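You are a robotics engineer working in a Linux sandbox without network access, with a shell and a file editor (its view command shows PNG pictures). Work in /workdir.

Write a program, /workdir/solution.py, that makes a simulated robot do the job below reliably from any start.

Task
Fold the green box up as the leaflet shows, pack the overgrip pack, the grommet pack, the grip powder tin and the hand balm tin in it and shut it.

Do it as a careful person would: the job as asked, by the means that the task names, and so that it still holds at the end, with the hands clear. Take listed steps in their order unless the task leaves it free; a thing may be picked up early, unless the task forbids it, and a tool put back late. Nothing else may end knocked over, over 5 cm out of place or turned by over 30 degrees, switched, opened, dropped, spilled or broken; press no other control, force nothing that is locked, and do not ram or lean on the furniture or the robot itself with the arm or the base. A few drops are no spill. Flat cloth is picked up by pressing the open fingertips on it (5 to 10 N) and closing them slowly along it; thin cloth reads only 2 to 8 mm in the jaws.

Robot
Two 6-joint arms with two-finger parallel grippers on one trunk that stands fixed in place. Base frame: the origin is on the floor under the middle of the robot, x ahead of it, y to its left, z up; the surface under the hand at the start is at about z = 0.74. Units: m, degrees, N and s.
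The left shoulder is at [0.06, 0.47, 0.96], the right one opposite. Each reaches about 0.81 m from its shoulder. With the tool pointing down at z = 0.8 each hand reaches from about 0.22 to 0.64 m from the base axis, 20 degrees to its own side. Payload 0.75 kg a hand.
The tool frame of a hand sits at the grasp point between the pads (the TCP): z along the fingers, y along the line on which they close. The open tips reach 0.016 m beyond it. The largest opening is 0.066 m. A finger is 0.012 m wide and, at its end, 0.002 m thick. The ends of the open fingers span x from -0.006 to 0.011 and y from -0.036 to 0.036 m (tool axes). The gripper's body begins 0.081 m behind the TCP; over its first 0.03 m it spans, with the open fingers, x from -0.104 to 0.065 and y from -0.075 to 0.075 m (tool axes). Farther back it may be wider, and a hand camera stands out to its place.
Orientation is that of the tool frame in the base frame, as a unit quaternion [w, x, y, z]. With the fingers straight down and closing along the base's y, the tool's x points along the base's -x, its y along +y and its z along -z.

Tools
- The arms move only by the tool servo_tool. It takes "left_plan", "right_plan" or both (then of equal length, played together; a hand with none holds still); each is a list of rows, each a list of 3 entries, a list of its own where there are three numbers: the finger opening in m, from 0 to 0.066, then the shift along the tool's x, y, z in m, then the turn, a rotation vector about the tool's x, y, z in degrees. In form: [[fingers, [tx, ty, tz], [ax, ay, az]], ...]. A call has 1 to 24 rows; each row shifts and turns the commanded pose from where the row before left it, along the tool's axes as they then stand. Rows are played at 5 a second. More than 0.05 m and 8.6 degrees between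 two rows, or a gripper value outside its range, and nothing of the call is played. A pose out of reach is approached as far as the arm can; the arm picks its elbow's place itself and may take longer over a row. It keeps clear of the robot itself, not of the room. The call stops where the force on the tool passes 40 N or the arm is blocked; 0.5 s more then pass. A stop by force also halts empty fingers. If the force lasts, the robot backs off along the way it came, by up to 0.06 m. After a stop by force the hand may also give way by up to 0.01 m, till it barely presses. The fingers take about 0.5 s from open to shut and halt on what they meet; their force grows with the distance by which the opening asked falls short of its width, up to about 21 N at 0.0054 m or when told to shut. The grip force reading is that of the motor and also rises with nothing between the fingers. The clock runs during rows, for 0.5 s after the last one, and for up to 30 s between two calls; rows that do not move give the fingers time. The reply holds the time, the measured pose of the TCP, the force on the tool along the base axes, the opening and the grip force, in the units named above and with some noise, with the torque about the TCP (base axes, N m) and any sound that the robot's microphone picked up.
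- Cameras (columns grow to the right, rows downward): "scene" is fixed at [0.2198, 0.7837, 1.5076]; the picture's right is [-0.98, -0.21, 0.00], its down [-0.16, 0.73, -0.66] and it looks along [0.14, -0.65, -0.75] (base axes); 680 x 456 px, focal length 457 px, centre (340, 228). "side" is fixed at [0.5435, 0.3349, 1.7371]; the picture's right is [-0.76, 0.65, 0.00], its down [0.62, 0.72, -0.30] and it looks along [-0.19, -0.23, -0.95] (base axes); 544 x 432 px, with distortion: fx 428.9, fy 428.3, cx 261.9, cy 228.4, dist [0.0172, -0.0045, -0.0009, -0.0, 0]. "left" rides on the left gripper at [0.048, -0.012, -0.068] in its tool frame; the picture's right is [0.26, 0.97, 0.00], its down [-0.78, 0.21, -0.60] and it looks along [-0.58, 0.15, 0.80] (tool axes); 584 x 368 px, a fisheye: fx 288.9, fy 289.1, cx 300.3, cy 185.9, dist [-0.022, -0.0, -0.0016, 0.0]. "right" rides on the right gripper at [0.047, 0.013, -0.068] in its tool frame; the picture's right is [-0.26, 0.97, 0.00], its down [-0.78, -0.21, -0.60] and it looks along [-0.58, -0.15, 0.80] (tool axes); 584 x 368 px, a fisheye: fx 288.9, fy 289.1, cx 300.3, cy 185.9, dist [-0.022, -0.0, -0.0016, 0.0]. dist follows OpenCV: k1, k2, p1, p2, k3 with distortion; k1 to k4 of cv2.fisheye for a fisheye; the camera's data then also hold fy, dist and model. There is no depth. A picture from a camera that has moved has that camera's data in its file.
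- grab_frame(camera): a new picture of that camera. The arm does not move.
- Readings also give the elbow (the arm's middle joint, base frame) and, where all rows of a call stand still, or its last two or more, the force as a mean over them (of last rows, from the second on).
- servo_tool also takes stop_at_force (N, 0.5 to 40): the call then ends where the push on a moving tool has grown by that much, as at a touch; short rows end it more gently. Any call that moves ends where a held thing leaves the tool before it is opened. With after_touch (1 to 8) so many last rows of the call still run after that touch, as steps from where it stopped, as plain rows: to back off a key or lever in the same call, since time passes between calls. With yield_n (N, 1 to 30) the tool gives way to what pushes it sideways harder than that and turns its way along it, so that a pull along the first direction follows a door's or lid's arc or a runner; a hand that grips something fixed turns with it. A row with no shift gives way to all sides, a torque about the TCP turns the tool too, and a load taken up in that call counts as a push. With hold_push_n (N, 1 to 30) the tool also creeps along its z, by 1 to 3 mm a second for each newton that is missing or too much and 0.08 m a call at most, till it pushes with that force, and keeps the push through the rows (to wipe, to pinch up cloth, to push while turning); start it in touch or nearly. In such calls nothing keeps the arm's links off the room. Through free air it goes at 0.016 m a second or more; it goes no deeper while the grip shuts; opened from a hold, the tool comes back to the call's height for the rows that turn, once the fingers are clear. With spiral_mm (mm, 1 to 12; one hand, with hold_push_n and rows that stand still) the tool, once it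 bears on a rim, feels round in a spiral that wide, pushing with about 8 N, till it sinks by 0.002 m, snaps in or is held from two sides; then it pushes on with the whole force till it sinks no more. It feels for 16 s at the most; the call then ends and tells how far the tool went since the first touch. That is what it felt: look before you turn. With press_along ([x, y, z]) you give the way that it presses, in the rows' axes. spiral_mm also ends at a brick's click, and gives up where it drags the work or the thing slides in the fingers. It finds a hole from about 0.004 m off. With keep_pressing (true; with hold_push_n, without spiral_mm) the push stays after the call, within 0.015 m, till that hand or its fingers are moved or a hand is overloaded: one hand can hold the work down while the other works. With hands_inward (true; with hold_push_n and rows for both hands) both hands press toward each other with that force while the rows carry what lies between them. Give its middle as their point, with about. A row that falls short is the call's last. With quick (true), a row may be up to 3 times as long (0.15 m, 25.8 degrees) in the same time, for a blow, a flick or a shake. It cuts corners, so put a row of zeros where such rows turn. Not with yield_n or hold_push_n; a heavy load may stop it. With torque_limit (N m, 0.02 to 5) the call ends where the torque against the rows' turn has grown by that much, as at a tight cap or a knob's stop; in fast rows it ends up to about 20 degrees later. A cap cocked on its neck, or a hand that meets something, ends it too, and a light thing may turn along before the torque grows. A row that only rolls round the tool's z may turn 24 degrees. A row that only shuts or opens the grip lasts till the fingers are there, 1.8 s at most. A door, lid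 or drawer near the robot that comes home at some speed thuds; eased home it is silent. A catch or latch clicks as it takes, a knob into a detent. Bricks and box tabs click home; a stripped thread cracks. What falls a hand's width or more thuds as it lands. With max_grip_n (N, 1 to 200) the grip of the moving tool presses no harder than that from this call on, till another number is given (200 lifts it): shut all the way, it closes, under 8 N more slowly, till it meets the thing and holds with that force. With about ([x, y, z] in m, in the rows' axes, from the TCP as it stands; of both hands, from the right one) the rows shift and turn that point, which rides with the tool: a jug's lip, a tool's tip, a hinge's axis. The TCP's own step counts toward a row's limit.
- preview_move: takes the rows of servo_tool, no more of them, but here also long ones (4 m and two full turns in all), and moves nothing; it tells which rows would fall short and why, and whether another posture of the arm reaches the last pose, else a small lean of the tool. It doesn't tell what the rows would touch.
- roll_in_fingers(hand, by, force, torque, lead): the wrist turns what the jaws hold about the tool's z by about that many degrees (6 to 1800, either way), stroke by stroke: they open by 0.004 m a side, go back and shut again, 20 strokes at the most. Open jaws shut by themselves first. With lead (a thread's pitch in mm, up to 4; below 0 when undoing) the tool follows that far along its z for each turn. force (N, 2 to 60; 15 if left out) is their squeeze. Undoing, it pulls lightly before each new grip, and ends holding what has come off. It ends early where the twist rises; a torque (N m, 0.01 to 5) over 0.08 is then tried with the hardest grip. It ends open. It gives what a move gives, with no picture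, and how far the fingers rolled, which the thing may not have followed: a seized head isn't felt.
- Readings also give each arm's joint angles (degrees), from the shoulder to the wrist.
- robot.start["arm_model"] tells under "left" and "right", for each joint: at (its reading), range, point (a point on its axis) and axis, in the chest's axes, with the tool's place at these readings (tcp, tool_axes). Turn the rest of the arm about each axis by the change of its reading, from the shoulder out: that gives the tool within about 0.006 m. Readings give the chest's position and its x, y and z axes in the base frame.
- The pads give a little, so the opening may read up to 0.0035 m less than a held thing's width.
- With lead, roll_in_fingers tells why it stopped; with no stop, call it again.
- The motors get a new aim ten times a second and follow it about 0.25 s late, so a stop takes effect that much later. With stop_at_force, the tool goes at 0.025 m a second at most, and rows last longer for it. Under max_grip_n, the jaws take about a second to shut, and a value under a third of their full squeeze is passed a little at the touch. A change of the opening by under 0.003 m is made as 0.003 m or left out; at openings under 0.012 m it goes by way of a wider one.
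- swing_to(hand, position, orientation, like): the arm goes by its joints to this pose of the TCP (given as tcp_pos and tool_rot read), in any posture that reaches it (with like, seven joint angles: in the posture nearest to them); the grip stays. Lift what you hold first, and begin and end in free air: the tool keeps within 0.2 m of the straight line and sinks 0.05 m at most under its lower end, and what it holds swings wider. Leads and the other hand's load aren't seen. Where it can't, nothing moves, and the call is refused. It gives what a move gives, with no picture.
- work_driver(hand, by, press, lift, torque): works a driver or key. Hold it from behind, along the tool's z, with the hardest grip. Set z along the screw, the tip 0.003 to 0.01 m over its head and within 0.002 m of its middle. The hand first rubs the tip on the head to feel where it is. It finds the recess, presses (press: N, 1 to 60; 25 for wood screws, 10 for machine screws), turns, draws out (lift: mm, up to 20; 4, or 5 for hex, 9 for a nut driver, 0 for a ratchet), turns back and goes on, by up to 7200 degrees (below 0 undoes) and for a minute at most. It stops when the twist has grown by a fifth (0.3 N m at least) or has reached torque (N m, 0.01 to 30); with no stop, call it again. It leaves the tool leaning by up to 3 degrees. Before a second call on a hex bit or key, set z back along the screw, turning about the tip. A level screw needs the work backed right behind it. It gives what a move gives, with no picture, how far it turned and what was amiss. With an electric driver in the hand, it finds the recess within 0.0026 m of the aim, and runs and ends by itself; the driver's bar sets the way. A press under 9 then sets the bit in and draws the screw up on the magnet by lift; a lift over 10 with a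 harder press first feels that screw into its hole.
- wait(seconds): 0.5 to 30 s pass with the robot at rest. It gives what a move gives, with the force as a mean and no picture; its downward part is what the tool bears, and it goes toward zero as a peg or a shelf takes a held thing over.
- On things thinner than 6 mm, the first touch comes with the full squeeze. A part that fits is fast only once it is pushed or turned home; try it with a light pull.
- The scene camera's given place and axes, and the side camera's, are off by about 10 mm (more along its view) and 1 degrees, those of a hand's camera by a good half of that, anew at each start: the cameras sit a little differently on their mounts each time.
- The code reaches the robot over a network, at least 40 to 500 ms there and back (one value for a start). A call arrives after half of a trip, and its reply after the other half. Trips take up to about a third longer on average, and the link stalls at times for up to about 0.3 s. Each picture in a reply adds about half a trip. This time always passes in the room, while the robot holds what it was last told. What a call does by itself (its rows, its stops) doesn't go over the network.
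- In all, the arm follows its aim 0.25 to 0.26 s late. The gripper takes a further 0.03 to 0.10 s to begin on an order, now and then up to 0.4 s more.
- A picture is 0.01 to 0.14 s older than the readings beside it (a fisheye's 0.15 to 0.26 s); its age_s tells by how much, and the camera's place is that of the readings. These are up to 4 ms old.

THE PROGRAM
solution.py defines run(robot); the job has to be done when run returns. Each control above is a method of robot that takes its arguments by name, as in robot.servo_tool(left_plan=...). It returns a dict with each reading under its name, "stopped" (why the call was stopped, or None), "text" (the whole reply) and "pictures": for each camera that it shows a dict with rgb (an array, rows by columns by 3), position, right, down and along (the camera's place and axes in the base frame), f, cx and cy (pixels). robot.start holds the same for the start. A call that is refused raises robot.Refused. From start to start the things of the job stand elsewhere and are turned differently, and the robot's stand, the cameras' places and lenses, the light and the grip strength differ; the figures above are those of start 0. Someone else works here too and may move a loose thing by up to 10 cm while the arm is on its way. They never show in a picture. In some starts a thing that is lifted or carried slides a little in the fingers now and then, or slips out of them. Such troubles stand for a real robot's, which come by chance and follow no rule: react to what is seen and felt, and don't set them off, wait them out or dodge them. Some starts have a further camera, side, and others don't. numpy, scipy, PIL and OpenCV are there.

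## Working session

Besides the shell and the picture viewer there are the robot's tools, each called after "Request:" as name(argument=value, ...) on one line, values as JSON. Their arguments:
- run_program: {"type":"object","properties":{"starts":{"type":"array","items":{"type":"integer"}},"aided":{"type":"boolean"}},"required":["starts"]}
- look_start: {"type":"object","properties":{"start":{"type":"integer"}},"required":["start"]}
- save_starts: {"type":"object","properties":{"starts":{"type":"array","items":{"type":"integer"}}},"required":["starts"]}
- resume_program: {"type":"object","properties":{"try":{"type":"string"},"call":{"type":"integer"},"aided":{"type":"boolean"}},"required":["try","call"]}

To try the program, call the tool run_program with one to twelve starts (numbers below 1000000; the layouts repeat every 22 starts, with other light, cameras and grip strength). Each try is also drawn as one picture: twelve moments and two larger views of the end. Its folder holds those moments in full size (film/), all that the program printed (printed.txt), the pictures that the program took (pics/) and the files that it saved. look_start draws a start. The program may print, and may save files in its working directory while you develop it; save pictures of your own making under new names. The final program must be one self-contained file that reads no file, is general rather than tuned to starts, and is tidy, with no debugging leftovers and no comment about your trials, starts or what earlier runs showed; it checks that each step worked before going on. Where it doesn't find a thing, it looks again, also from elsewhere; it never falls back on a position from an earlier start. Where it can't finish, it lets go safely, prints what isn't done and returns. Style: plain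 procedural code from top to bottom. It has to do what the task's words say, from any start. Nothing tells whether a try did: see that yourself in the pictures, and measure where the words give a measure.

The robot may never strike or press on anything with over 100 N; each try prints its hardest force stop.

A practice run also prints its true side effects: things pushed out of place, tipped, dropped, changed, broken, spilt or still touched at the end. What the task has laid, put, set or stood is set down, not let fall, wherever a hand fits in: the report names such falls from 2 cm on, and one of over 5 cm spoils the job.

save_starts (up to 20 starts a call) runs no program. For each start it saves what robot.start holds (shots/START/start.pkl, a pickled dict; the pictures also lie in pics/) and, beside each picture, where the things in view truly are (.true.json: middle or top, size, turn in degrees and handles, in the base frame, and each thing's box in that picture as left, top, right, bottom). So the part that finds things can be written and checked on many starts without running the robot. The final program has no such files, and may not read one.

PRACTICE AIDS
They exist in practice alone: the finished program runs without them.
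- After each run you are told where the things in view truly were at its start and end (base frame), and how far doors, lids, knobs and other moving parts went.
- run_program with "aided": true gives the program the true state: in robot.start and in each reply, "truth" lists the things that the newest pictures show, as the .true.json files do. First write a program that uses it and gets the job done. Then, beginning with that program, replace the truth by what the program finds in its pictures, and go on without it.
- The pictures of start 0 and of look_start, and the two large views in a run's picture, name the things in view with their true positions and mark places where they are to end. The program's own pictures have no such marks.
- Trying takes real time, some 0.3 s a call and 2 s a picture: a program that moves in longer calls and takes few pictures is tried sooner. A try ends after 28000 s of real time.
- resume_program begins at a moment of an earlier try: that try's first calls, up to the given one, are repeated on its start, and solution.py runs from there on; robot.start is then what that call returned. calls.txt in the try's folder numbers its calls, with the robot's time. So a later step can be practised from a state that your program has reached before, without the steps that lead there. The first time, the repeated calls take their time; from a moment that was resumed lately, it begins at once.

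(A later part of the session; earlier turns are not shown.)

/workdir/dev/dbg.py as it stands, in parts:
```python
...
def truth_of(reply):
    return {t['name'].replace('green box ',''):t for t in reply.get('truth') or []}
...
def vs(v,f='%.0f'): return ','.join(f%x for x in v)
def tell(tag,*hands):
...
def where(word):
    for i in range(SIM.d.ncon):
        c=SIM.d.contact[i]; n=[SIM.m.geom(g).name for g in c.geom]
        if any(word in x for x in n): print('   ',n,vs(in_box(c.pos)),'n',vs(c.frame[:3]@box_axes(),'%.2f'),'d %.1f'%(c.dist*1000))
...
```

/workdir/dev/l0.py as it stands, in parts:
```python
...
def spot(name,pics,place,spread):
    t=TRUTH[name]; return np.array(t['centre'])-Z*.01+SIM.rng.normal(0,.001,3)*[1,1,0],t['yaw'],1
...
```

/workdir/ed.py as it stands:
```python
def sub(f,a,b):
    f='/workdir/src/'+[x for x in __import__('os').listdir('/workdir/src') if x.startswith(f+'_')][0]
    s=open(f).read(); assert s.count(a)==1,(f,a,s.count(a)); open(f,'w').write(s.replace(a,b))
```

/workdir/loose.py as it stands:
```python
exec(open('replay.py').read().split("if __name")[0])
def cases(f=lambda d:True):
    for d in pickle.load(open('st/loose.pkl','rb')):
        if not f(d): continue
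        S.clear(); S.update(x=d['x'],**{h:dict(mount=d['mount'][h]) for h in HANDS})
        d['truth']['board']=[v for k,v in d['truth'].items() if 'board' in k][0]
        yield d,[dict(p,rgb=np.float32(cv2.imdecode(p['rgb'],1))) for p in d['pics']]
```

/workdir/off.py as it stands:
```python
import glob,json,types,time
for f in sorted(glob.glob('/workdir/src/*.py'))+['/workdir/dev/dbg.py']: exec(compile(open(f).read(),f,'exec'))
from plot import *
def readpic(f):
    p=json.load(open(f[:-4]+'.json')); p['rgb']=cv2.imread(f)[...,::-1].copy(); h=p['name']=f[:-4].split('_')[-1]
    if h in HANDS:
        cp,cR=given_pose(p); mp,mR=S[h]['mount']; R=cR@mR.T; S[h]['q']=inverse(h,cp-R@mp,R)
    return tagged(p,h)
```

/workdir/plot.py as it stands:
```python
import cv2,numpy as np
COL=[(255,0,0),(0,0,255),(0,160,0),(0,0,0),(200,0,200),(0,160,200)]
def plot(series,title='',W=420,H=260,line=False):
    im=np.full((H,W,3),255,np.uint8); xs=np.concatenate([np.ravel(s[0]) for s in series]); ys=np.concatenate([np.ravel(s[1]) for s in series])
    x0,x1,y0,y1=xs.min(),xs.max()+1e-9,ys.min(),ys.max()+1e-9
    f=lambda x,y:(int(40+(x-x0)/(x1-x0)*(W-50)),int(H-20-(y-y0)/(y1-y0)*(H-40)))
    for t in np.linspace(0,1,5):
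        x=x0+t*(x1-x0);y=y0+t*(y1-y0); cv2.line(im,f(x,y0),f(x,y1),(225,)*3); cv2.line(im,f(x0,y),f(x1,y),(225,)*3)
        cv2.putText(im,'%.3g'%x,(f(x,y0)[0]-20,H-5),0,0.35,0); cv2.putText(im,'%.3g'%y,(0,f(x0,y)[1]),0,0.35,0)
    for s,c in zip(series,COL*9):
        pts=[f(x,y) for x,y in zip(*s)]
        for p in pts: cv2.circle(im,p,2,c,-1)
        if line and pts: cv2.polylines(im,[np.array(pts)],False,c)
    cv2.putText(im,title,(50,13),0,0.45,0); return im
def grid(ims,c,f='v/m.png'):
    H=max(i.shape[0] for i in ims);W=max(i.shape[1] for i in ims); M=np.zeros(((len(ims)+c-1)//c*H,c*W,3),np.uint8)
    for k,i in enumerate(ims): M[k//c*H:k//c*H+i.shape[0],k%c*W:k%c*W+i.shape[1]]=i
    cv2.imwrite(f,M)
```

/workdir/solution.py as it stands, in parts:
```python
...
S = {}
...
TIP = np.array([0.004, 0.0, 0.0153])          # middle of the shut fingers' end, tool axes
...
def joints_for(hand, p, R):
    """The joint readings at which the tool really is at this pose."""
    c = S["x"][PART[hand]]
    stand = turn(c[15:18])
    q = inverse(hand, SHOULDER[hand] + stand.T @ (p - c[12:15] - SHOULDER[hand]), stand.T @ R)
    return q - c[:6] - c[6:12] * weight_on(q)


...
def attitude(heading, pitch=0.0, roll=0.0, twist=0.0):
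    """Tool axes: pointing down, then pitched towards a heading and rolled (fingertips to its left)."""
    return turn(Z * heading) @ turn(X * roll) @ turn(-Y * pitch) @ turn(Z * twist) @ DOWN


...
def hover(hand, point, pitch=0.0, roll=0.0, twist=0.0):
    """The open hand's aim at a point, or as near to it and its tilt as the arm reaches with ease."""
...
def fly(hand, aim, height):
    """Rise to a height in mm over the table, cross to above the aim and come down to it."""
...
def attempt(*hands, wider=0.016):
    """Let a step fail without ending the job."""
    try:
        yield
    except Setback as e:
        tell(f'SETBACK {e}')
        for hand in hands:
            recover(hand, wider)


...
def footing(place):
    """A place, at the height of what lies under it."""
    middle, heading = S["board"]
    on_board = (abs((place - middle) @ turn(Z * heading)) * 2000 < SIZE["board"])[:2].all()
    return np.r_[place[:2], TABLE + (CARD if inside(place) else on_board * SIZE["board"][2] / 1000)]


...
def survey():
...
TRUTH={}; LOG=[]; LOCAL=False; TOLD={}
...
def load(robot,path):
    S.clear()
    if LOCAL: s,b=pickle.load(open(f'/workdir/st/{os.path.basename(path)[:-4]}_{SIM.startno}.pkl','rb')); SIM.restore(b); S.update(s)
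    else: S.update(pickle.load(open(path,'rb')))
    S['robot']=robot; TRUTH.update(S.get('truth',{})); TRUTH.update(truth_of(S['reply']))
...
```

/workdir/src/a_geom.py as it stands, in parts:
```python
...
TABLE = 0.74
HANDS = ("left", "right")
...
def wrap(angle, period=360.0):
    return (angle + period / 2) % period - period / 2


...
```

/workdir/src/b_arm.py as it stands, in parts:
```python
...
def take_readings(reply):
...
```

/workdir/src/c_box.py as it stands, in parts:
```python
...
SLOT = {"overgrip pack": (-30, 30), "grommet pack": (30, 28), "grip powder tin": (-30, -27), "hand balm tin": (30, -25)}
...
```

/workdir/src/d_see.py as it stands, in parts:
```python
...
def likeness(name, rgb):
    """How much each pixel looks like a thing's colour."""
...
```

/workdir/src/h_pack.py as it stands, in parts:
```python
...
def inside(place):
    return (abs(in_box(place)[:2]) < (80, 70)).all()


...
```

```bash
cd /workdir && python - <<'E'
from ed import sub
sub('d','''    if name == "board":
        return 4 * (logs[..., 0] - logs[..., 1]).clip(0, None)
''','''    if name == "board":
        redness = logs[..., 0] - logs[..., 1]
        return 4 * redness.clip(0, None) * (logs[..., 1] - logs[..., 2] > 0.5 * redness)
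''')
sub('d','''    bleached = rgb[..., 1] > 235
    return np.float32((abs(hue - middle) < spread) & (saturation > least - 0.45 * least * bleached) & (value > 30))
''','''    depth = saturation / np.where(rgb[..., 1] > 235, 0.55 * least, least)
    return np.float32((2 * depth - 1).clip(0, 1) * (abs(hue - middle) < spread) * (value > 30))
''')
sub('c','''"overgrip pack": (260, 26, 0.3), "grommet pack": (208, 17, 0.3), "grip powder tin": (54, 13, 0.55)''','''"overgrip pack": (262, 36, 0.3), "grommet pack": (208, 17, 0.4), "grip powder tin": (54, 13, 0.75)''')
E
cat > t35.py <<'E'
exec(open('loose.py').read())
R={}
for d,pics in cases(lambda d:d['kind'] in SLOT):
    n=d['kind']; t=d['truth'][n]
    place,h,c=spot(n,pics,np.array(t['centre'])-[0.01,0.01,.01],.04)
    R.setdefault((n,bool(inside(place))),[]).append([c*100,np.linalg.norm((place-t['centre'])[:2])*1e3,abs(wrap(h-t['yaw'],180))*('pack' in n)])
    if c<.3: print(d['run'],d['call'])
for k,v in sorted(R.items()): print(k,len(v),*np.percentile(v,[0,5,50,95,100],axis=0).T)
E
cat > t36.py <<'E'
exec(open('loose.py').read())
for d,pics in cases(lambda d:d['kind']=='board'):
    t=d['truth']['board']; s=d['run']
    for ps in (pics,pics[-1:]):
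        place,h,c=spot('board',ps,np.array([0.45, -0.1, TABLE + 0.005]),.33); s+=f" | {c:.2f} {vs((place-t['centre'])[:2]*1e3)} {wrap(h-t['yaw'],180):.0f}"
    print(s)
E
python t35.py & time python t36.py; wait
```

```text
053_start23 710
('grip powder tin', False) 24 [91.4 93.2 96.1 96.4 96.4] [ 1.   1.5  5.4 13.2 18.1] [0. 0. 0. 0. 0.]
('grip powder tin', True) 48 [91.9 92.8 95.4 96.2 96.3] [0.9 2.  4.5 9.1 9.4] [0. 0. 0. 0. 0.]
('grommet pack', False) 41 [87.  90.6 96.4 96.4 96.4] [ 1.8  2.3  5.8 10.6 15.7] [0.  0.  0.3 1.1 2.3]
('grommet pack', True) 50 [82.  89.6 96.  96.4 96.4] [ 1.2  2.   5.   9.  10.7] [0.  0.  0.5 2.2 2.7]
('hand balm tin', False) 27 [ 0.  92.  98.1 99.2 99.3] [ 1.3  1.8  5.6 16.8 87.7] [0. 0. 0. 0. 0.]
('hand balm tin', True) 48 [78.3 86.4 95.7 98.2 98.9] [0.9 1.6 5.1 8.9 9.3] [0. 0. 0. 0. 0.]
('overgrip pack', False) 29 [84.9 86.6 96.4 96.4 96.4] [ 1.2  1.9  6.4 11.4 14.5] [0.  0.1 0.4 1.8 2.5]
('overgrip pack', True) 56 [76.7 79.7 89.3 96.4 96.4] [0.6 1.7 4.  7.9 9. ] [0.  0.  0.5 2.1 3.3]
053_start12 | 0.68 -1,-8 0 | 0.63 -1,-2 0
053_start19 | 0.74 2,-7 0 | 0.22 147,113 -85
053_start2 | 0.74 -8,-3 0 | 0.32 -7,-5 -0
053_start23 | 0.46 3,-2 0 | 0.28 -17,60 90
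053_start3 | 0.86 7,-5 -0 | 0.38 4,-0 0
053_start5 | 0.62 1,-9 -1 | 0.62 1,-9 -1
053_start6 | 0.67 2,2 -0 | 0.38 6,-0 0
053_start7 | 0.78 4,-2 0 | 0.38 30,58 90
053_start9 | 0.61 3,3 -0 | 0.28 161,-30 89
056_start10 | 0.59 -0,-3 -0 | 0.59 -0,-3 -0
056_start11 | 0.76 2,4 0 | 0.58 2,-3 0
056_start13 | 0.81 5,3 -0 | 0.53 1,-3 -0
056_start14 | 0.79 10,-5 -1 | 0.56 8,-1 -0
056_start15 | 0.51 -5,-1 1 | 0.51 -4,-2 0
056_start16 | 0.67 -7,-1 1 | 0.68 -4,1 1
056_start17 | 0.67 0,-4 -0 | 0.64 -3,-6 -0
056_start24 | 0.61 -7,-1 -0 | 0.54 -9,-4 1
056_start26 | 0.63 -3,-3 -0 | 0.46 -3,-4 0
056_start3 | 0.85 7,-5 -0 | 0.40 4,-1 -1
056_start6 | 0.68 3,2 -0 | 0.57 5,-0 -0
056_start8 | 0.69 6,1 -0 | 0.66 5,1 -0
057_start18 | 0.74 -1,3 1 | 0.59 2,6 1
057_start20 | 0.62 -1,1 1 | 0.49 -0,2 1
057_start21 | 0.70 -2,0 0 | 0.53 -7,-2 0
057_start22 | 0.75 6,3 1 | 0.62 2,-1 1
057_start27 | 0.73 -2,-11 -0 | 0.73 -2,-11 -0
057_start29 | 0.65 5,1 1 | 0.54 4,-2 1
057_start30 | 0.85 2,-2 0 | 0.62 6,1 -1
057_start31 | 0.68 3,3 -0 | 0.54 5,-4 -1
057_start32 | 0.75 -1,5 0 | 0.59 -1,-4 -0
057_start34 | 0.65 -4,-5 0 | 0.65 -4,-5 0
057_start35 | 0.52 2,-1 0 | 0.52 3,-1 0
057_start41 | 0.77 3,2 0 | 0.55 6,-1 1
real	1m59.363s
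user	1m51.335s
sys	0m18.401s
```

```bash
cd /workdir && cat > t37.py <<'E'
exec(open('loose.py').read())
ims=[]
for d,pics in cases(lambda d:d['kind']=='board' and d['run'] in sys.argv[1:]):
    for p in pics[::2]:
        l=likeness('board',p['rgb']); ims+=[cv2.resize(i,(438,276)) for i in(np.uint8(p['rgb'][...,::-1]),np.uint8(np.dstack([l.clip(0,2)*127]*3)))]
grid(ims,4)
E
python t37.py 053_start19 053_start23 053_start7
```

```text
(no output)
```

View /workdir/v/m.png

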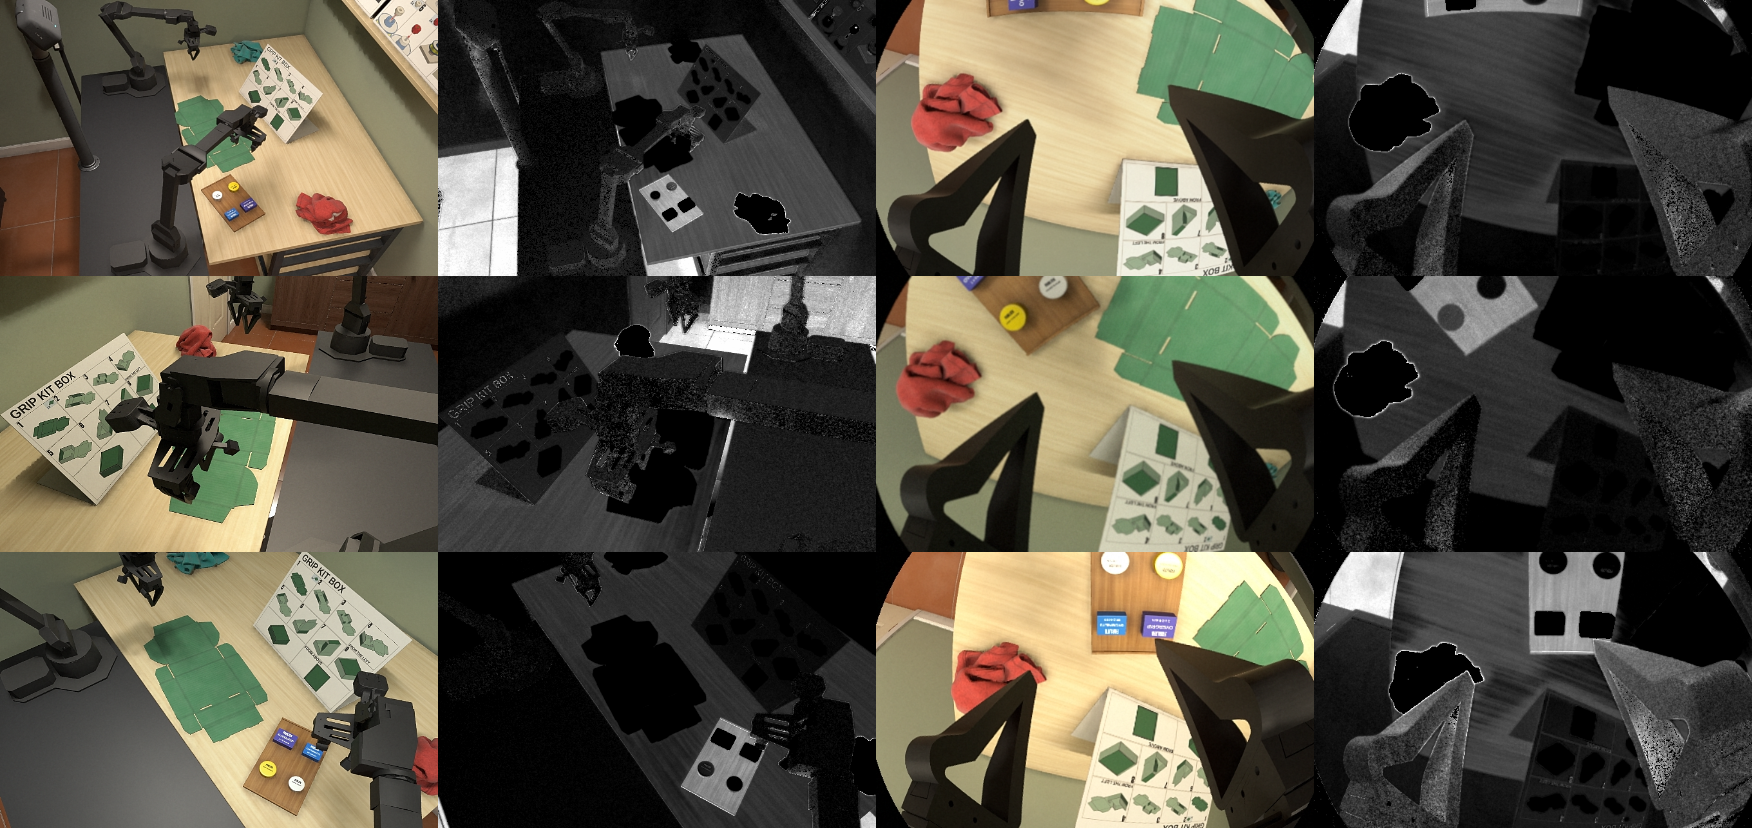

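Request:
save_starts(starts=[5000,5001,5002,5003,70004,70005,70006,70007,312345,412346,512347,612348,712349,812350,912351,999999,1234,4321,888,777])

```text
shots/5000: start.pkl, pics/000_scene.true.json, pics/000_right.true.json, pics/000_left.true.json, pics/000_side.true.json
shots/5001: start.pkl, pics/000_scene.true.json, pics/000_right.true.json, pics/000_left.true.json, pics/000_side.true.json
shots/5002: start.pkl, pics/000_scene.true.json, pics/000_right.true.json, pics/000_left.true.json, pics/000_side.true.json
shots/5003: start.pkl, pics/000_scene.true.json, pics/000_right.true.json, pics/000_left.true.json, pics/000_side.true.json
shots/70004: start.pkl, pics/000_scene.true.json, pics/000_right.true.json, pics/000_left.true.json, pics/000_side.true.json
shots/70005: start.pkl, pics/000_scene.true.json, pics/000_right.true.json, pics/000_left.true.json, pics/000_side.true.json
shots/70006: start.pkl, pics/000_scene.true.json, pics/000_right.true.json, pics/000_left.true.json, pics/000_side.true.json
shots/70007: start.pkl, pics/000_scene.true.json, pics/000_right.true.json, pics/000_left.true.json, pics/000_side.true.json
shots/312345: start.pkl, pics/000_scene.true.json, pics/000_right.true.json, pics/000_left.true.json, pics/000_side.true.json
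shots/412346: start.pkl, pics/000_scene.true.json, pics/000_right.true.json, pics/000_left.true.json, pics/000_side.true.json
shots/512347: start.pkl, pics/000_scene.true.json, pics/000_right.true.json, pics/000_left.true.json, pics/000_side.true.json
shots/612348: start.pkl, pics/000_scene.true.json, pics/000_right.true.json, pics/000_left.true.json, pics/000_side.true.json
shots/712349: start.pkl, pics/000_scene.true.json, pics/000_right.true.json, pics/000_left.true.json, pics/000_side.true.json
shots/812350: start.pkl, pics/000_scene.true.json, pics/000_right.true.json, pics/000_left.true.json, pics/000_side.true.json
shots/912351: start.pkl, pics/000_scene.true.json, pics/000_right.true.json, pics/000_left.true.json, pics/000_side.true.json
shots/999999: start.pkl, pics/000_scene.true.json, pics/000_right.true.json, pics/000_left.true.json, pics/000_side.true.json
shots/1234: start.pkl, pics/000_scene.true.json, pics/000_right.true.json, pics/000_left.true.json, pics/000_side.true.json
shots/4321: start.pkl, pics/000_scene.true.json, pics/000_right.true.json, pics/000_left.true.json, pics/000_side.true.json
shots/888: start.pkl, pics/000_scene.true.json, pics/000_right.true.json, pics/000_left.true.json, pics/000_side.true.json
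shots/777: start.pkl, pics/000_scene.true.json, pics/000_right.true.json, pics/000_left.true.json, pics/000_side.true.json
```

```bash
cd /workdir && python - <<'E'
from ed import sub
sub('e','''    for x, y, least in ((0.29, -0.23, 0.7), (0.33, -0.06, 0.65), (0.3, -0.4, 0.6), (0.22, -0.15, 0.5)):
        fly("right", hover("right", np.array([x, y, TABLE + 0.2]), -18), 110)
''','''    for x, y, twist, least in ((0.29, -0.23, 0, 0.7), (0.34, -0.36, 70, 0.7), (0.36, -0.22, 50, 0.65),
                               (0.33, -0.06, 0, 0.6), (0.36, -0.12, -130, 0.55), (0.3, -0.4, 0, 0.5)):
        fly("right", hover("right", np.array([x, y, TABLE + 0.2]), -18 * (not twist), 0, twist), 110)
''')
sub('h','''    place, heading = S[name]
    turns = range''','''    place, heading = S[name]
    point = np.r_[place[:2], TABLE + (0.01 if inside(place) else 0.0145)]
    turns = range''')
sub('h','return footing(place) + 0.007 * Z, attitude(*choice)','return point, attitude(*choice)')
sub('h','''    S[name] = footing(seen), turned
''','''    S[name] = footing(seen), turned
''')
E
cat > fin <<'E'
#!/usr/bin/env python
import re,glob,ast
s=''.join(open(f).read() for f in sorted(glob.glob('/workdir/src/*.py')))
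out=[]
for l in s.split('\n'):
    if re.match(r'\s*(tell|tell_look|tell_spot|tell_reach|say|shot|peek|save)\(',l) or re.search(r': say\(',l): continue
    out.append(l.replace('except Setback as e:','except Setback:'))
s='\n'.join(out).rstrip()+'\n'
assert not re.search(r'\b(tell\w*|say|shot|peek|save)\(|TRUTH|truth|pickle|open\(',s), re.findall(r'\b(?:tell\w*|say|shot|peek|save)\(|TRUTH|truth|pickle|open\(',s)
ast.parse(s); open('/workdir/solution.py','w').write(s); print(len(out),'lines, longest',max(map(len,out)))
E
chmod +x fin; ./fin; python -m pyflakes solution.py 2>&1 | head; python - <<'E'
exec(open('/workdir/off.py').read())
S.update(pickle.load(open('runs/057_start35/survey.pkl','rb')))
for x, y, twist, least in ((0.29, -0.23, 0, 0.7), (0.34, -0.36, 70, 0.7), (0.36, -0.22, 50, 0.65),(0.33, -0.06, 0, 0.6), (0.36, -0.12, -130, 0.55), (0.3, -0.4, 0, 0.5)):
    a=hover("right", np.array([x, y, TABLE + 0.2]), -18 * (not twist), 0, twist); mp,mR=S['right']['mount']
    print(vs(a[0]*1e3),vs(joints_for('right',a[0]-a[1]@TIP,a[1])),'cam',vs((a[0]+a[1]@(mp-TIP))*1e3),vs((a[1]@mR)[:,2],'%.2f'))
E
```

```text
1494 lines, longest 132
python3.13: No module named pyflakes
290,-230,940 46,12,97,1,90,-1 cam 270,-233,1033 0.32,0.11,-0.94
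340,-360,940 22,-7,118,1,70,-70 cam 329,-404,1024 0.14,0.58,-0.80
360,-220,940 40,9,98,1,73,-51 cam 348,-264,1024 0.16,0.58,-0.80
330,-60,940 56,48,36,1,114,-1 cam 311,-66,1033 0.30,0.17,-0.94
360,-120,940 49,22,80,1,79,128 cam 365,-75,1024 -0.06,-0.59,-0.80
300,-400,940 16,-3,116,1,86,-1 cam 282,-393,1033 0.33,-0.06,-0.94
```

```bash
cd /workdir && ./lg 057_start22 290 560 | fold -w 4000
```

```text
[290] look 0.94 err 0,-0,0: RS=68 RBE=86 y=207  [295] rocked: T=15 I=35 |l miss 0,-2,1 g56/3 F 5,-5,22  [302] look 0.94 err -0,0,0: T=0 I=15  [307] rocked: T=12 I=44 y=212 |l miss -1,1,0 g54/2 F 1,-2,22  [314] look 0.94 err -0,0,1: T=0 I=21  [318] rocked: T=13 I=51 y=214 |l miss -3,-3,-0 g52/0 F 4,-9,16  [325] look 0.94 err -0,0,1: T=1 I=25  [329] rocked: T=12 I=61 y=218 |l miss -2,1,-1 g49/0 F 6,-7,18  [336] look 0.94 err -0,0,1: T=1 I=32  [341] upright: T=13 I=77 |l miss -2,-2,0 g19/0 F 5,-9,14  [348] look 0.95 err -1,1,1: T=1 I=41 x=369 y=221  [358] look 0.94 err -1,-0,1: LS=86 x=376 y=217  [368] look 0.93 err -0,-0,0: RS=83 x=365 y=219  [376] roof: F=94 T=9 I=51 LS=81 RS=81 LFE=116 RFE=116 |r miss -0,-1,-3 g0/23 F -1,-13,8  [378] roof: F=104 I=53 LS=68 RS=68 LFE=142 RFE=142 yaw=-11 |r miss -0,-1,-2 g0/22 F -1,-14,10  [381] both: I=61 RFE=141 x=367 yaw=-13 |l miss 2,-6,20 g41/0 F 7,-8,17  [383] STOP: T=12 LFE=143 RFE=143 x=370 y=216 stopped in row 7 (left hand): the force on the tool passed its limit at 45 N  [383] SETBACK stopped in row 7 (left hand): the force on the tool passed its limit at 45 N  [397] look 0.83 err -1,0,0 F~89(57) I~76(41): F=57 T=1 I=41 LS=69 LFE=86 RFE=86 x=377 y=269 yaw=-7  [407] look 0.11 0.83 err -1,-0,1 F~91(46) I~79(40) LBE~50(86): F=46 LS=72 LFE=70 LBE=86 RBE=85 x=418 y=289 yaw=-37  [417] look 0.89 err -1,0,0 F~92(47) I~79(40): LS=86 LFE=86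 x=426 y=285 yaw=-35  [427] look 0.88 err -1,0,1 F~97(48) I~77(40): F=48 RS=83 x=418 y=292  [430] pinched: LS=88 x=416 y=294 |l miss 1,1,1 g2/31 F -10,0,1  [437] look 0.82 err -1,-1,1 F~97(48) I~82(40): LS=86 x=372 y=206 yaw=-9  [439] both: F=46 T=0 I=37 |l miss -5,2,-7 g42/0 F 15,-11,-7  [441] rolled: RFE=90 x=374 |l miss -0,1,1 g2/31 F -13,11,4  [441] SETBACK the inner wall is not down:  [455] look 0.92 err -0,-1,1 I~64(37): RFE=87 y=197  [462] roof: F=105 T=6 I=44 LS=66 RS=66 LFE=139 RFE=139 |r miss -3,1,-4 g0/25 F -2,-13,7  [464] roof: F=109 LS=62 RS=61 LFE=147 RFE=147 |r miss -3,-0,-4 g0/24 F -3,-14,9  [467] both: F=111 T=12 I=64 LFE=153 RFE=153 x=378 y=193 yaw=-12 |l miss 1,-7,15 g40/0 F 11,-11,10  REACH ['out of reach, approached as far as the arm can: row 16 (row 16: the arm would meet the other arm; short by 0.004 m and 0.0 degrees)'] [469] rolled: F=97 T=25 I=154 LS=66 RS=64 LFE=114 RFE=119 x=376 y=187 |l miss 2,-8,19 g6/23 F 1,-5,18  [469] SETBACK the inner wall is not down:  [483] look 0.95 err -1,-1,1 T~-0(10) I~91(83) LFE~85(96) RFE~86(96): F=56 T=10 I=83 LS=69 RS=66 LFE=96 RFE=96 x=381 y=208 yaw=-9  [493] look 0.96 err -1,-0,0 T~-0(10) I~91(82) LFE~88(96) RFE~86(96): LS=86 x=389 y=205  [503] look 0.96 err -1,-1,1 T~-0(10) I~92(82) LFE~88(96): RS=83 x=378 y=208  [509] roof: F=78 T=12 I=98 RS=88 RFE=119 x=376 |r miss 1,-1,-2 g0/24 F -1,-8,8  [511] roof: F=82 RS=91 RFE=126 |r miss 1,-1,3 g0/25 F -1,-11,9  [514] both: x=379 y=204 yaw=-12 |l miss -3,-7,11 g41/2 F 11,-13,8  [516] STOP: F=86 T=9 x=385 y=197 stopped in row 11 (left hand): the force on the tool passed its limit at 40 N  [516] SETBACK stopped in row 11 (left hand): the force on the tool passed its limit at 40 N  [530] look 0.96 err -0,-1,1 T~-0(10) I~91(83) LFE~88(96): F=56 T=10 I=83 RS=83 RFE=96  [536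] roof: F=80 I=98 RS=89 RFE=122 |r miss 0,-1,-2 g0/23 F -0,-9,8  [538] roof: F=84 RS=92 RFE=128 |r miss 0,-1,2 g0/23 F -2,-10,11  [541] both: x=387 y=194 yaw=-14 |l miss 0,-8,12 g41/0 F 8,-13,9  [543] STOP: F=87 x=392 y=186 stopped in row 10 (left hand): the force on the tool passed its limit at 40 N  [543] SETBACK stopped in row 10 (left hand): the force on the tool passed its limit at 40 N  [557] look 0.97 err -1,-1,0 T~-0(10) I~91(83) LFE~88(96): F=56 I=83 RS=83 RFE=96  
```

```bash
cd /workdir && cat > t38.py <<'E'
import pickle,glob,re,sys
SH={'F':'front wall','T':'wall top','I':'inner wall','LS':'left side','RS':'right side','LFE':'left front ear','RFE':'right front ear'}
for d in sorted(g for a in sys.argv[1:] for g in glob.glob(f'runs/{a}*')):
    o=open(d+'/out.txt').read(); L=pickle.load(open(d+'/log.pkl','rb')); T={}; H={}
    for r in L:
        T.update({t['name'].replace('green box ',''):t.get('now') for t in r.get('truth') or []}); H[r['call']]=dict(T)
    ev=[(int(c),w) for c,w in re.findall(r'\[(\d+)\] (roof|both|rolled)',o)][:4]
    if not ev: continue
    c0=int(re.findall(r'saved inner call (\d+)',o)[0])
    print(d[5:].replace('start',''),' | '.join(f"{H[c]['front wall']:3.0f} {H[c]['wall top']:2.0f} {H[c]['inner wall']:3.0f} s{H[c]['left side']:.0f} {H[c]['right side']:.0f} e{H[c]['left front ear']:3.0f} {H[c]['right front ear']:3.0f}" for c,w in [(c0,'')]+ev))
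E
python t38.py 057
```

```text
057_18   0 26  14 s85 86 e 85  84 |  92 47  17 s84 84 e108 106 |  92 59  25 s84 84 e108 105 |  91 72  43 s87 87 e 95  95 |  89 95  65 s90 90 e 90  90
057_20   0 37   1 s86 86 e 87  84 |  81 64   6 s86 85 e 88  88 |  91 64   6 s86 85 e 96  97 |  91 98  12 s91 90 e 94  94 |  89 97  62 s90 90 e 90  90
057_21   0  5  40 s87 85 e 85  84 |  91 12  52 s86 84 e 94  93 |  91 16  71 s85 84 e101  98 |  89 14 113 s85 84 e 90  90 |  91 51 124 s87 87 e 90  90
057_22   0  1  40 s86 83 e 85  84 |  94  9  51 s81 81 e116 116 | 104  8  53 s68 68 e142 142 | 105  9  61 s67 67 e140 141 |  46  0  37 s86 83 e 86  86
057_27   0 39   4 s86 84 e 84  84 |  90 53   7 s85 83 e 94  97 |  91 64  14 s84 84 e102 100 |  91 97  14 s90 90 e 92  93 |  89 97  63 s90 90 e 90  90
057_29   0 26  17 s86 85 e 84  84 |  88 40  22 s85 84 e 89  90 |  91 55  27 s85 84 e102  99 |  91 75  43 s88 88 e 94  94 |  89 93  69 s90 90 e 90  90
057_30  -0 35   4 s86 84 e 84  86 |  87 52   8 s85 84 e 89  90 |  91 65  11 s84 84 e100  99 |  90 97  16 s90 90 e 92  92 |  89 96  64 s90 90 e 90  90
057_31   0 28   9 s86 85 e 85  84 |  91 40  12 s85 84 e 92  94 |  92 62  16 s85 83 e109 104 |  91 95  21 s90 90 e 94  94 |  89 97  63 s90 90 e 90  90
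057_32   0 24  20 s87 86 e 84  84 |  92 42  22 s85 84 e112 108 |  92 54  32 s85 84 e108 106 |  91 73  46 s87 87 e 94  94 |  89 95  66 s90 90 e 90  90
057_34   0 38   5 s85 85 e 84  84 |  86 56   9 s84 83 e 90  90 |  91 64  12 s84 84 e100  99 |  91 96  16 s90 90 e 94  94 |  89 96  64 s90 90 e 90  90
057_35  -0  4  40 s87 86 e 85  84 |  91 14  54 s85 84 e102 100 |  92 16  71 s85 84 e106 104 |  90 14 111 s84 84 e 91  91 |  90 33 121 s86 86 e 90  90
057_41  -0 11  35 s87 86 e 84  85 |  90 16  43 s85 85 e 90  90 |  91 25  59 s85 85 e 96  96 |  90 25  95 s85 85 e 91  91 |  90 47 124 s87 87 e 90  90
```

```bash
cd /workdir; cat dev/l0.py dev/l1.py par lk flt; for r in 22 35 18; do ./lg 057_start$r 50 292 | grep -oE "\[[0-9]+\] (bent|look|swept|upright)[^[|]*" | sed -E 's/ err [-0-9,]+//; s/look [0-9. ]+/look/; s/ (x|y|yaw)=[-0-9]+//g' | tr '\n' ' ' | tr -s ' '; echo; done
```

```text
def glance(hand,creases,least=0): cheat(); tell('look'); return True
def search_table(name):
    t=TRUTH['goods board' if name=='board' else name]; S[name]=(np.r_[t['centre'][:2],.748],t['yaw'])
def spot(name,pics,place,spread):
    t=TRUTH[name]; return np.array(t['centre'])-Z*.01+SIM.rng.normal(0,.001,3)*[1,1,0],t['yaw'],1
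def picture(n): pause(.5)
def tell_spot(n,p,h,c): tell(f'spot {n} {vs(in_box(p))}')
def place(pose,**tops):
    inv={v:k for k,v in SHORT.items()}; d=SIM.d; a=SIM.m.joint('box').qposadr[0]
    d.qpos[a:a+7]=[pose[0],pose[1],.7415,cos(pose[2]/2),0,0,sin(pose[2]/2)]
    for k,t in tops.items():
        for n in ({'S':['LS','RS'],'FE':['LFE','RFE'],'BE':['LBE','RBE'],'W':['LW','RW']}.get(k,[k])):
            i=CREASES.index(inv[n]); SIM.top[i]=t; SIM.rest[i]=.605*(t-15); d.qpos[SIM.cq[i]]=np.radians(min(90 if k=='S' else 200,SIM.rest[i]+(t-SIM.rest[i])/9))
    SIM.run(.3); TRUTH.update(truth_of(SIM.reply())); cheat()

def run(robot):
    local_begin(robot); search_table('board'); clear('right')
    r=(.7,1.1,.9,1.35)[SIM.startno%4]; SIM.M[2]=SIM.M[0]*.85/r**.5; SIM.M[1]=SIM.M[2]*r; print('T/I',r)
    for _ in range(3): place(clear_of_board(.37,.2,215),**eval(os.environ.get('C','dict(S=145,FE=150,BE=150)')),**{'T' if r<1 else 'I':62}); TOLD.update({SHORT[n]:TRUTH[n]['now'] for n in SHORT if n in TRUTH})
    for f,_ in STEPS[3:int(os.environ.get('N',9))]: f(); save(f.__name__); tell('== '+f.__name__)
#!/bin/bash
# par files starts... : two at a time
f=$1; shift; printf '%s\n' "$@" | xargs -P2 -I{} sh -c "python lsim.py $f {} > v/o_{}.txt 2>&1"; for s in "$@"; do cat v/o_$s.txt; done
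#!/bin/bash
# lk "ratio,Mf,mu,start" ...
printf '%s\n' "$@" | xargs -P2 -I{} bash -c 'IFS=, read r f m s <<< "{}"; R=$r,$f P="dict(mu=$m)" python lsim.py dev/l0.py,${L:-dev/l4.py} $s > v/k_{}.txt 2>&1'
for a in "$@"; do echo -n "## $a: "; if [ -n "$FULL" ]; then cat v/k_$a.txt | ./flt 150; else grep -E "wall:|roof|both|rolled|deep|pinched|regrip|press|SETBACK|ERROR|Error|hardest" v/k_$a.txt | grep -v "pinched: [LR]S" | sed -E 's/\|r miss [^|]*//; s/\|l miss [-0-9,]+ (g[-0-9]+)[^[]*/\1 /; s/\|.*//; s/ (L|R)[A-Z]+=[-0-9]+//g; s/ (x|y|yaw|B)=[-0-9]+//g; s/\[[0-9]+\] //; s/sim.*hardest/H/' | head -n ${HEAD:-16} | tr '\n' ' ' | sed -E 's/ +/ /g'; echo; fi; done
#!/bin/bash
sed 's/.FE.T:[0-9]*//g; s/[FI].[LR]FE:[0-9]*//g; s/R-*1.T:[0-9]*//g; s/  */ /g' | cut -c1-${1:-170}
[62] look: [74] look: RS=32 [79] upright: RS=106 [86] look: RS=58 [92] bent: RS=141 RFE=-9 RBE=-10 [99] look: RS=82 RFE=-1 RBE=-0 [109] look: RS=82 [121] look: LS=25 [132] look: LS=39 [137] upright: LS=104 [144] look: LS=57 [150] bent: LS=146 LFE=-21 LBE=-22 [157] lookLFE~0(-8) LBE~0(-8): LS=85 LFE=-8 LBE=-8 [167] lookLFE~0(-8) LBE~0(-8): LS=85 [173] swept: LS=92 LBE=101 [180] lookLFE~0(-8): LS=81 LBE=57 [186] swept: RS=91 RFE=103 [193] lookLFE~0(-8): RS=78 RFE=59 [199] swept: LS=92 LFE=103 [206] look: LS=81 LFE=59 [212] swept: RS=91 RBE=102 [219] look: RS=78 RBE=58 [224] swept: LS=71 LBE=149 [231] look: LBE=87 [237] swept: RS=64 RFE=146 [244] look: RS=68 RFE=85 [254] look: LS=86 [260] swept: LS=71 LFE=146 [267] look: LS=73 LFE=86 [277] look: RS=83 [283] swept: RS=65 RBE=147 [290] look: RS=68 RBE=86 REACH 
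[62] look: RS=24 [73] look: RS=32 [78] upright: RS=100 [85] lookRS~61(56): RS=56 [90] look: [96] bent: RS=146 RFE=-22 RBE=-23 [103] lookRFE~0(-9) RBE~0(-9): RS=86 RFE=-9 RBE=-9 [108] lookRFE~0(-9) RBE~0(-9): [113] lookRFE~0(-9) RBE~0(-9): [123] lookRFE~0(-9) RBE~0(-9): RS=86 [135] lookRFE~-0(-9) RBE~-0(-9): LS=26 [146] lookRFE~-0(-9) RBE~-0(-9): LS=34 [151] upright: LS=108 [158] lookRFE~-0(-9) RBE~-0(-9): LS=60 [164] bent: LS=147 LFE=-25 LBE=-25 [171] lookLFE~0(-10) LBE~0(-11) RFE~-0(-9) RBE~-0(-9): LS=87 LFE=-10 LBE=-11 [181] lookLFE~0(-10) LBE~0(-11) RFE~-0(-9) RBE~-0(-9): LS=87 [187] swept: LS=92 LBE=105 [194] lookLFE~0(-10) RFE~-0(-9) RBE~-0(-9): LS=81 LBE=61 [200] swept: RS=92 RFE=103 [207] lookLFE~0(-10) RBE~-0(-9): RS=82 RFE=59 [213] swept: LS=92 LFE=104 [220] lookRBE~-0(-9): LS=82 LFE=60 [226] swept: RS=92 RBE=104 [233] look: RS=81 RBE=60 [239] swept: LS=75 LBE=149 [246] look: LBE=88 [252] swept: RS=67 RFE=145 [259] look: RS=71 RFE=85 [265] swept: LS=66 LFE=146 [272] look: LS=72 LFE=86 [282] look: RS=87 [288] swept: RS=72 RBE=147 
[62] look: [74] look: [85] look: [96] lookRS~20(37): RS=37 [101] look: [106] upright: RS=105 [113] look: RS=58 [118] look: [124] bent: RS=144 RFE=-18 RBE=-18 [131] lookRFE~-0(-6) RBE~-0(-6): RS=85 RFE=-6 RBE=-6 [136] lookRFE~-0(-6) RBE~-0(-6): [146] lookRFE~-0(-6) RBE~-0(-6): RS=85 [158] lookRFE~-0(-5) RBE~-0(-6): [171] lookRFE~-0(-5) RBE~-0(-6): [182] lookRFE~-0(-5) RBE~-0(-6): LS=41 [187] upright: LS=107 [194] lookRFE~-0(-5) RBE~-0(-6): LS=59 [200] bent: LS=147 LFE=-25 LBE=-25 [207] lookLFE~0(-10) LBE~-0(-10) RFE~-0(-5) RBE~-0(-6): LS=86 LFE=-10 LBE=-10 [217] lookLFE~0(-10) LBE~-0(-10) RFE~-0(-5) RBE~-0(-6): LS=86 [223] swept: LS=92 LBE=101 [230] lookLFE~0(-10) RFE~-0(-5) RBE~-0(-6): LS=82 LBE=58 [236] swept: RS=92 RFE=104 [243] lookLFE~0(-10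) RBE~-0(-6): RS=81 RFE=60 [249] swept: LS=92 LFE=104 [256] lookRBE~-0(-6): LS=82 LFE=60 [262] swept: RS=92 RBE=101 [269] look: RS=81 RBE=58 [275] swept: LS=74 LBE=150 [282] look: LBE=88 [288] swept: RS=66 RFE=145 
```

```bash
cd /workdir && python - <<'E'
from ed import sub
sub('g','''+ [(92, inner, reach + 1, 6)]
    over = [(92, inner + 8, 14, 6), (92, max(75, inner + 12), 19, 6)]
''','''+ [(91, inner, reach + 2, 4)]
    over = [(91, inner + 2, 19, 4), (91, inner + 10, 26, 4), (91, max(75, inner + 12), 26, 5)]
''')
E
cat > dev/x60.py <<'E'

_move=move
def move(hand,*aims,**k):
    if not k.get('free',True) and len(aims)>1 and k.get('step',1)<=.004 and S.get('fine'):
        for a in aims: _move(hand,a,**k); tell('.',hand)
    else: _move(hand,*aims,**k)
_rf=raise_front
def raise_front():
    S['fine']=1; _rf()
_tf=tow_front
def tow_front(l): S['fine']=0; _tf(l)
_rec=recover
def recover(h,wider=.016):
    if wider>.04: raise RuntimeError('stop')
    _rec(h,wider)
E
grep -n "saved" runs/057_start22/out.txt; python - <<'E'
import pickle
# state at call 368 from the log
S=pickle.load(open('/workdir/runs/057_start22/inner.pkl','rb')); print(S.keys(), S['left'].keys(), S['calls'])
E
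ls t2*.py; grep -l "log.pkl" dev/*.py *.py
```

```text
11:saved survey call 50
32:saved fold_sides call 157
53:saved fold_ears call 290
66:saved inner call 368
78:saved inner call 437
83:saved inner call 455
93:saved inner call 503
100:saved inner call 530
dict_keys(['left', 'right', 'x', 'P', 'fixed', 'reply', 'clicks', 'calls', 'board', 'truth']) dict_keys(['q', 'opening', 'mount', 'command', 'doubt', 'aim', 'aim_q', 'lead', 'load']) 530
t2.py
t20.py
t21.py
t22.py
t23.py
t24.py
t25.py
t26.py
t27.py
t28.py
t29.py
dev/dbg.py
dev/e2.py
dev/e3.py
replay.py
t10.py
t14.py
t16.py
t17.py
t19.py
t2.py
t20.py
t21.py
t27.py
t29.py
t3.py
t30.py
t33.py
t38.py
t4.py
t5.py
t6.py
t7.py
t9.py
tr.py
```

```bash
cd /workdir && cat > mkstate <<'E'
#!/usr/bin/env python
# mkstate run basestate call -> runs/run/c<call>.pkl
exec(open('/workdir/off.py').read())
run,st,c=sys.argv[1],sys.argv[2],int(sys.argv[3])
S.update(pickle.load(open(f'runs/{run}/{st}.pkl','rb'))); T=S['truth']
for r in pickle.load(open(f'runs/{run}/log.pkl','rb')):
    if r['call']>c: break
    T.update(truth_of(r)); last=r
    if r['tool']!='grab_frame': take_readings(r)
S['x']=r['x']; S['calls']=c
for h in HANDS:
    a=last['aim'][h]; S[h].update(command=last['cmd'][h],aim=a,lead=last['lead'][h],aim_q=joints_for(h,a[0]-a[1]@TIP,a[1]))
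pickle.dump(dict(S),open(f'runs/{run}/c{c}.pkl','wb')); print(vs(S['x'][:17]*([1e3,1e3]+[1]*15)))
E
chmod +x mkstate; ./mkstate 057_start22 fold_ears 368; EXTRA=dev/x60.py UNTIL=lock_front ./mk 057_start22 c368 lock_front; sed -n 366,370p runs/057_start22/calls.txt | cut -c1-100
```

```text
365,219,-10,-0,-0,40,-0,0,-0,86,84,85,0,83,84,85,-0
366 697.1 s grab_frame
367 698.2 s wait
368 698.3 s grab_frame
369 703.1 s servo_tool
370 704.7 s servo_tool
```

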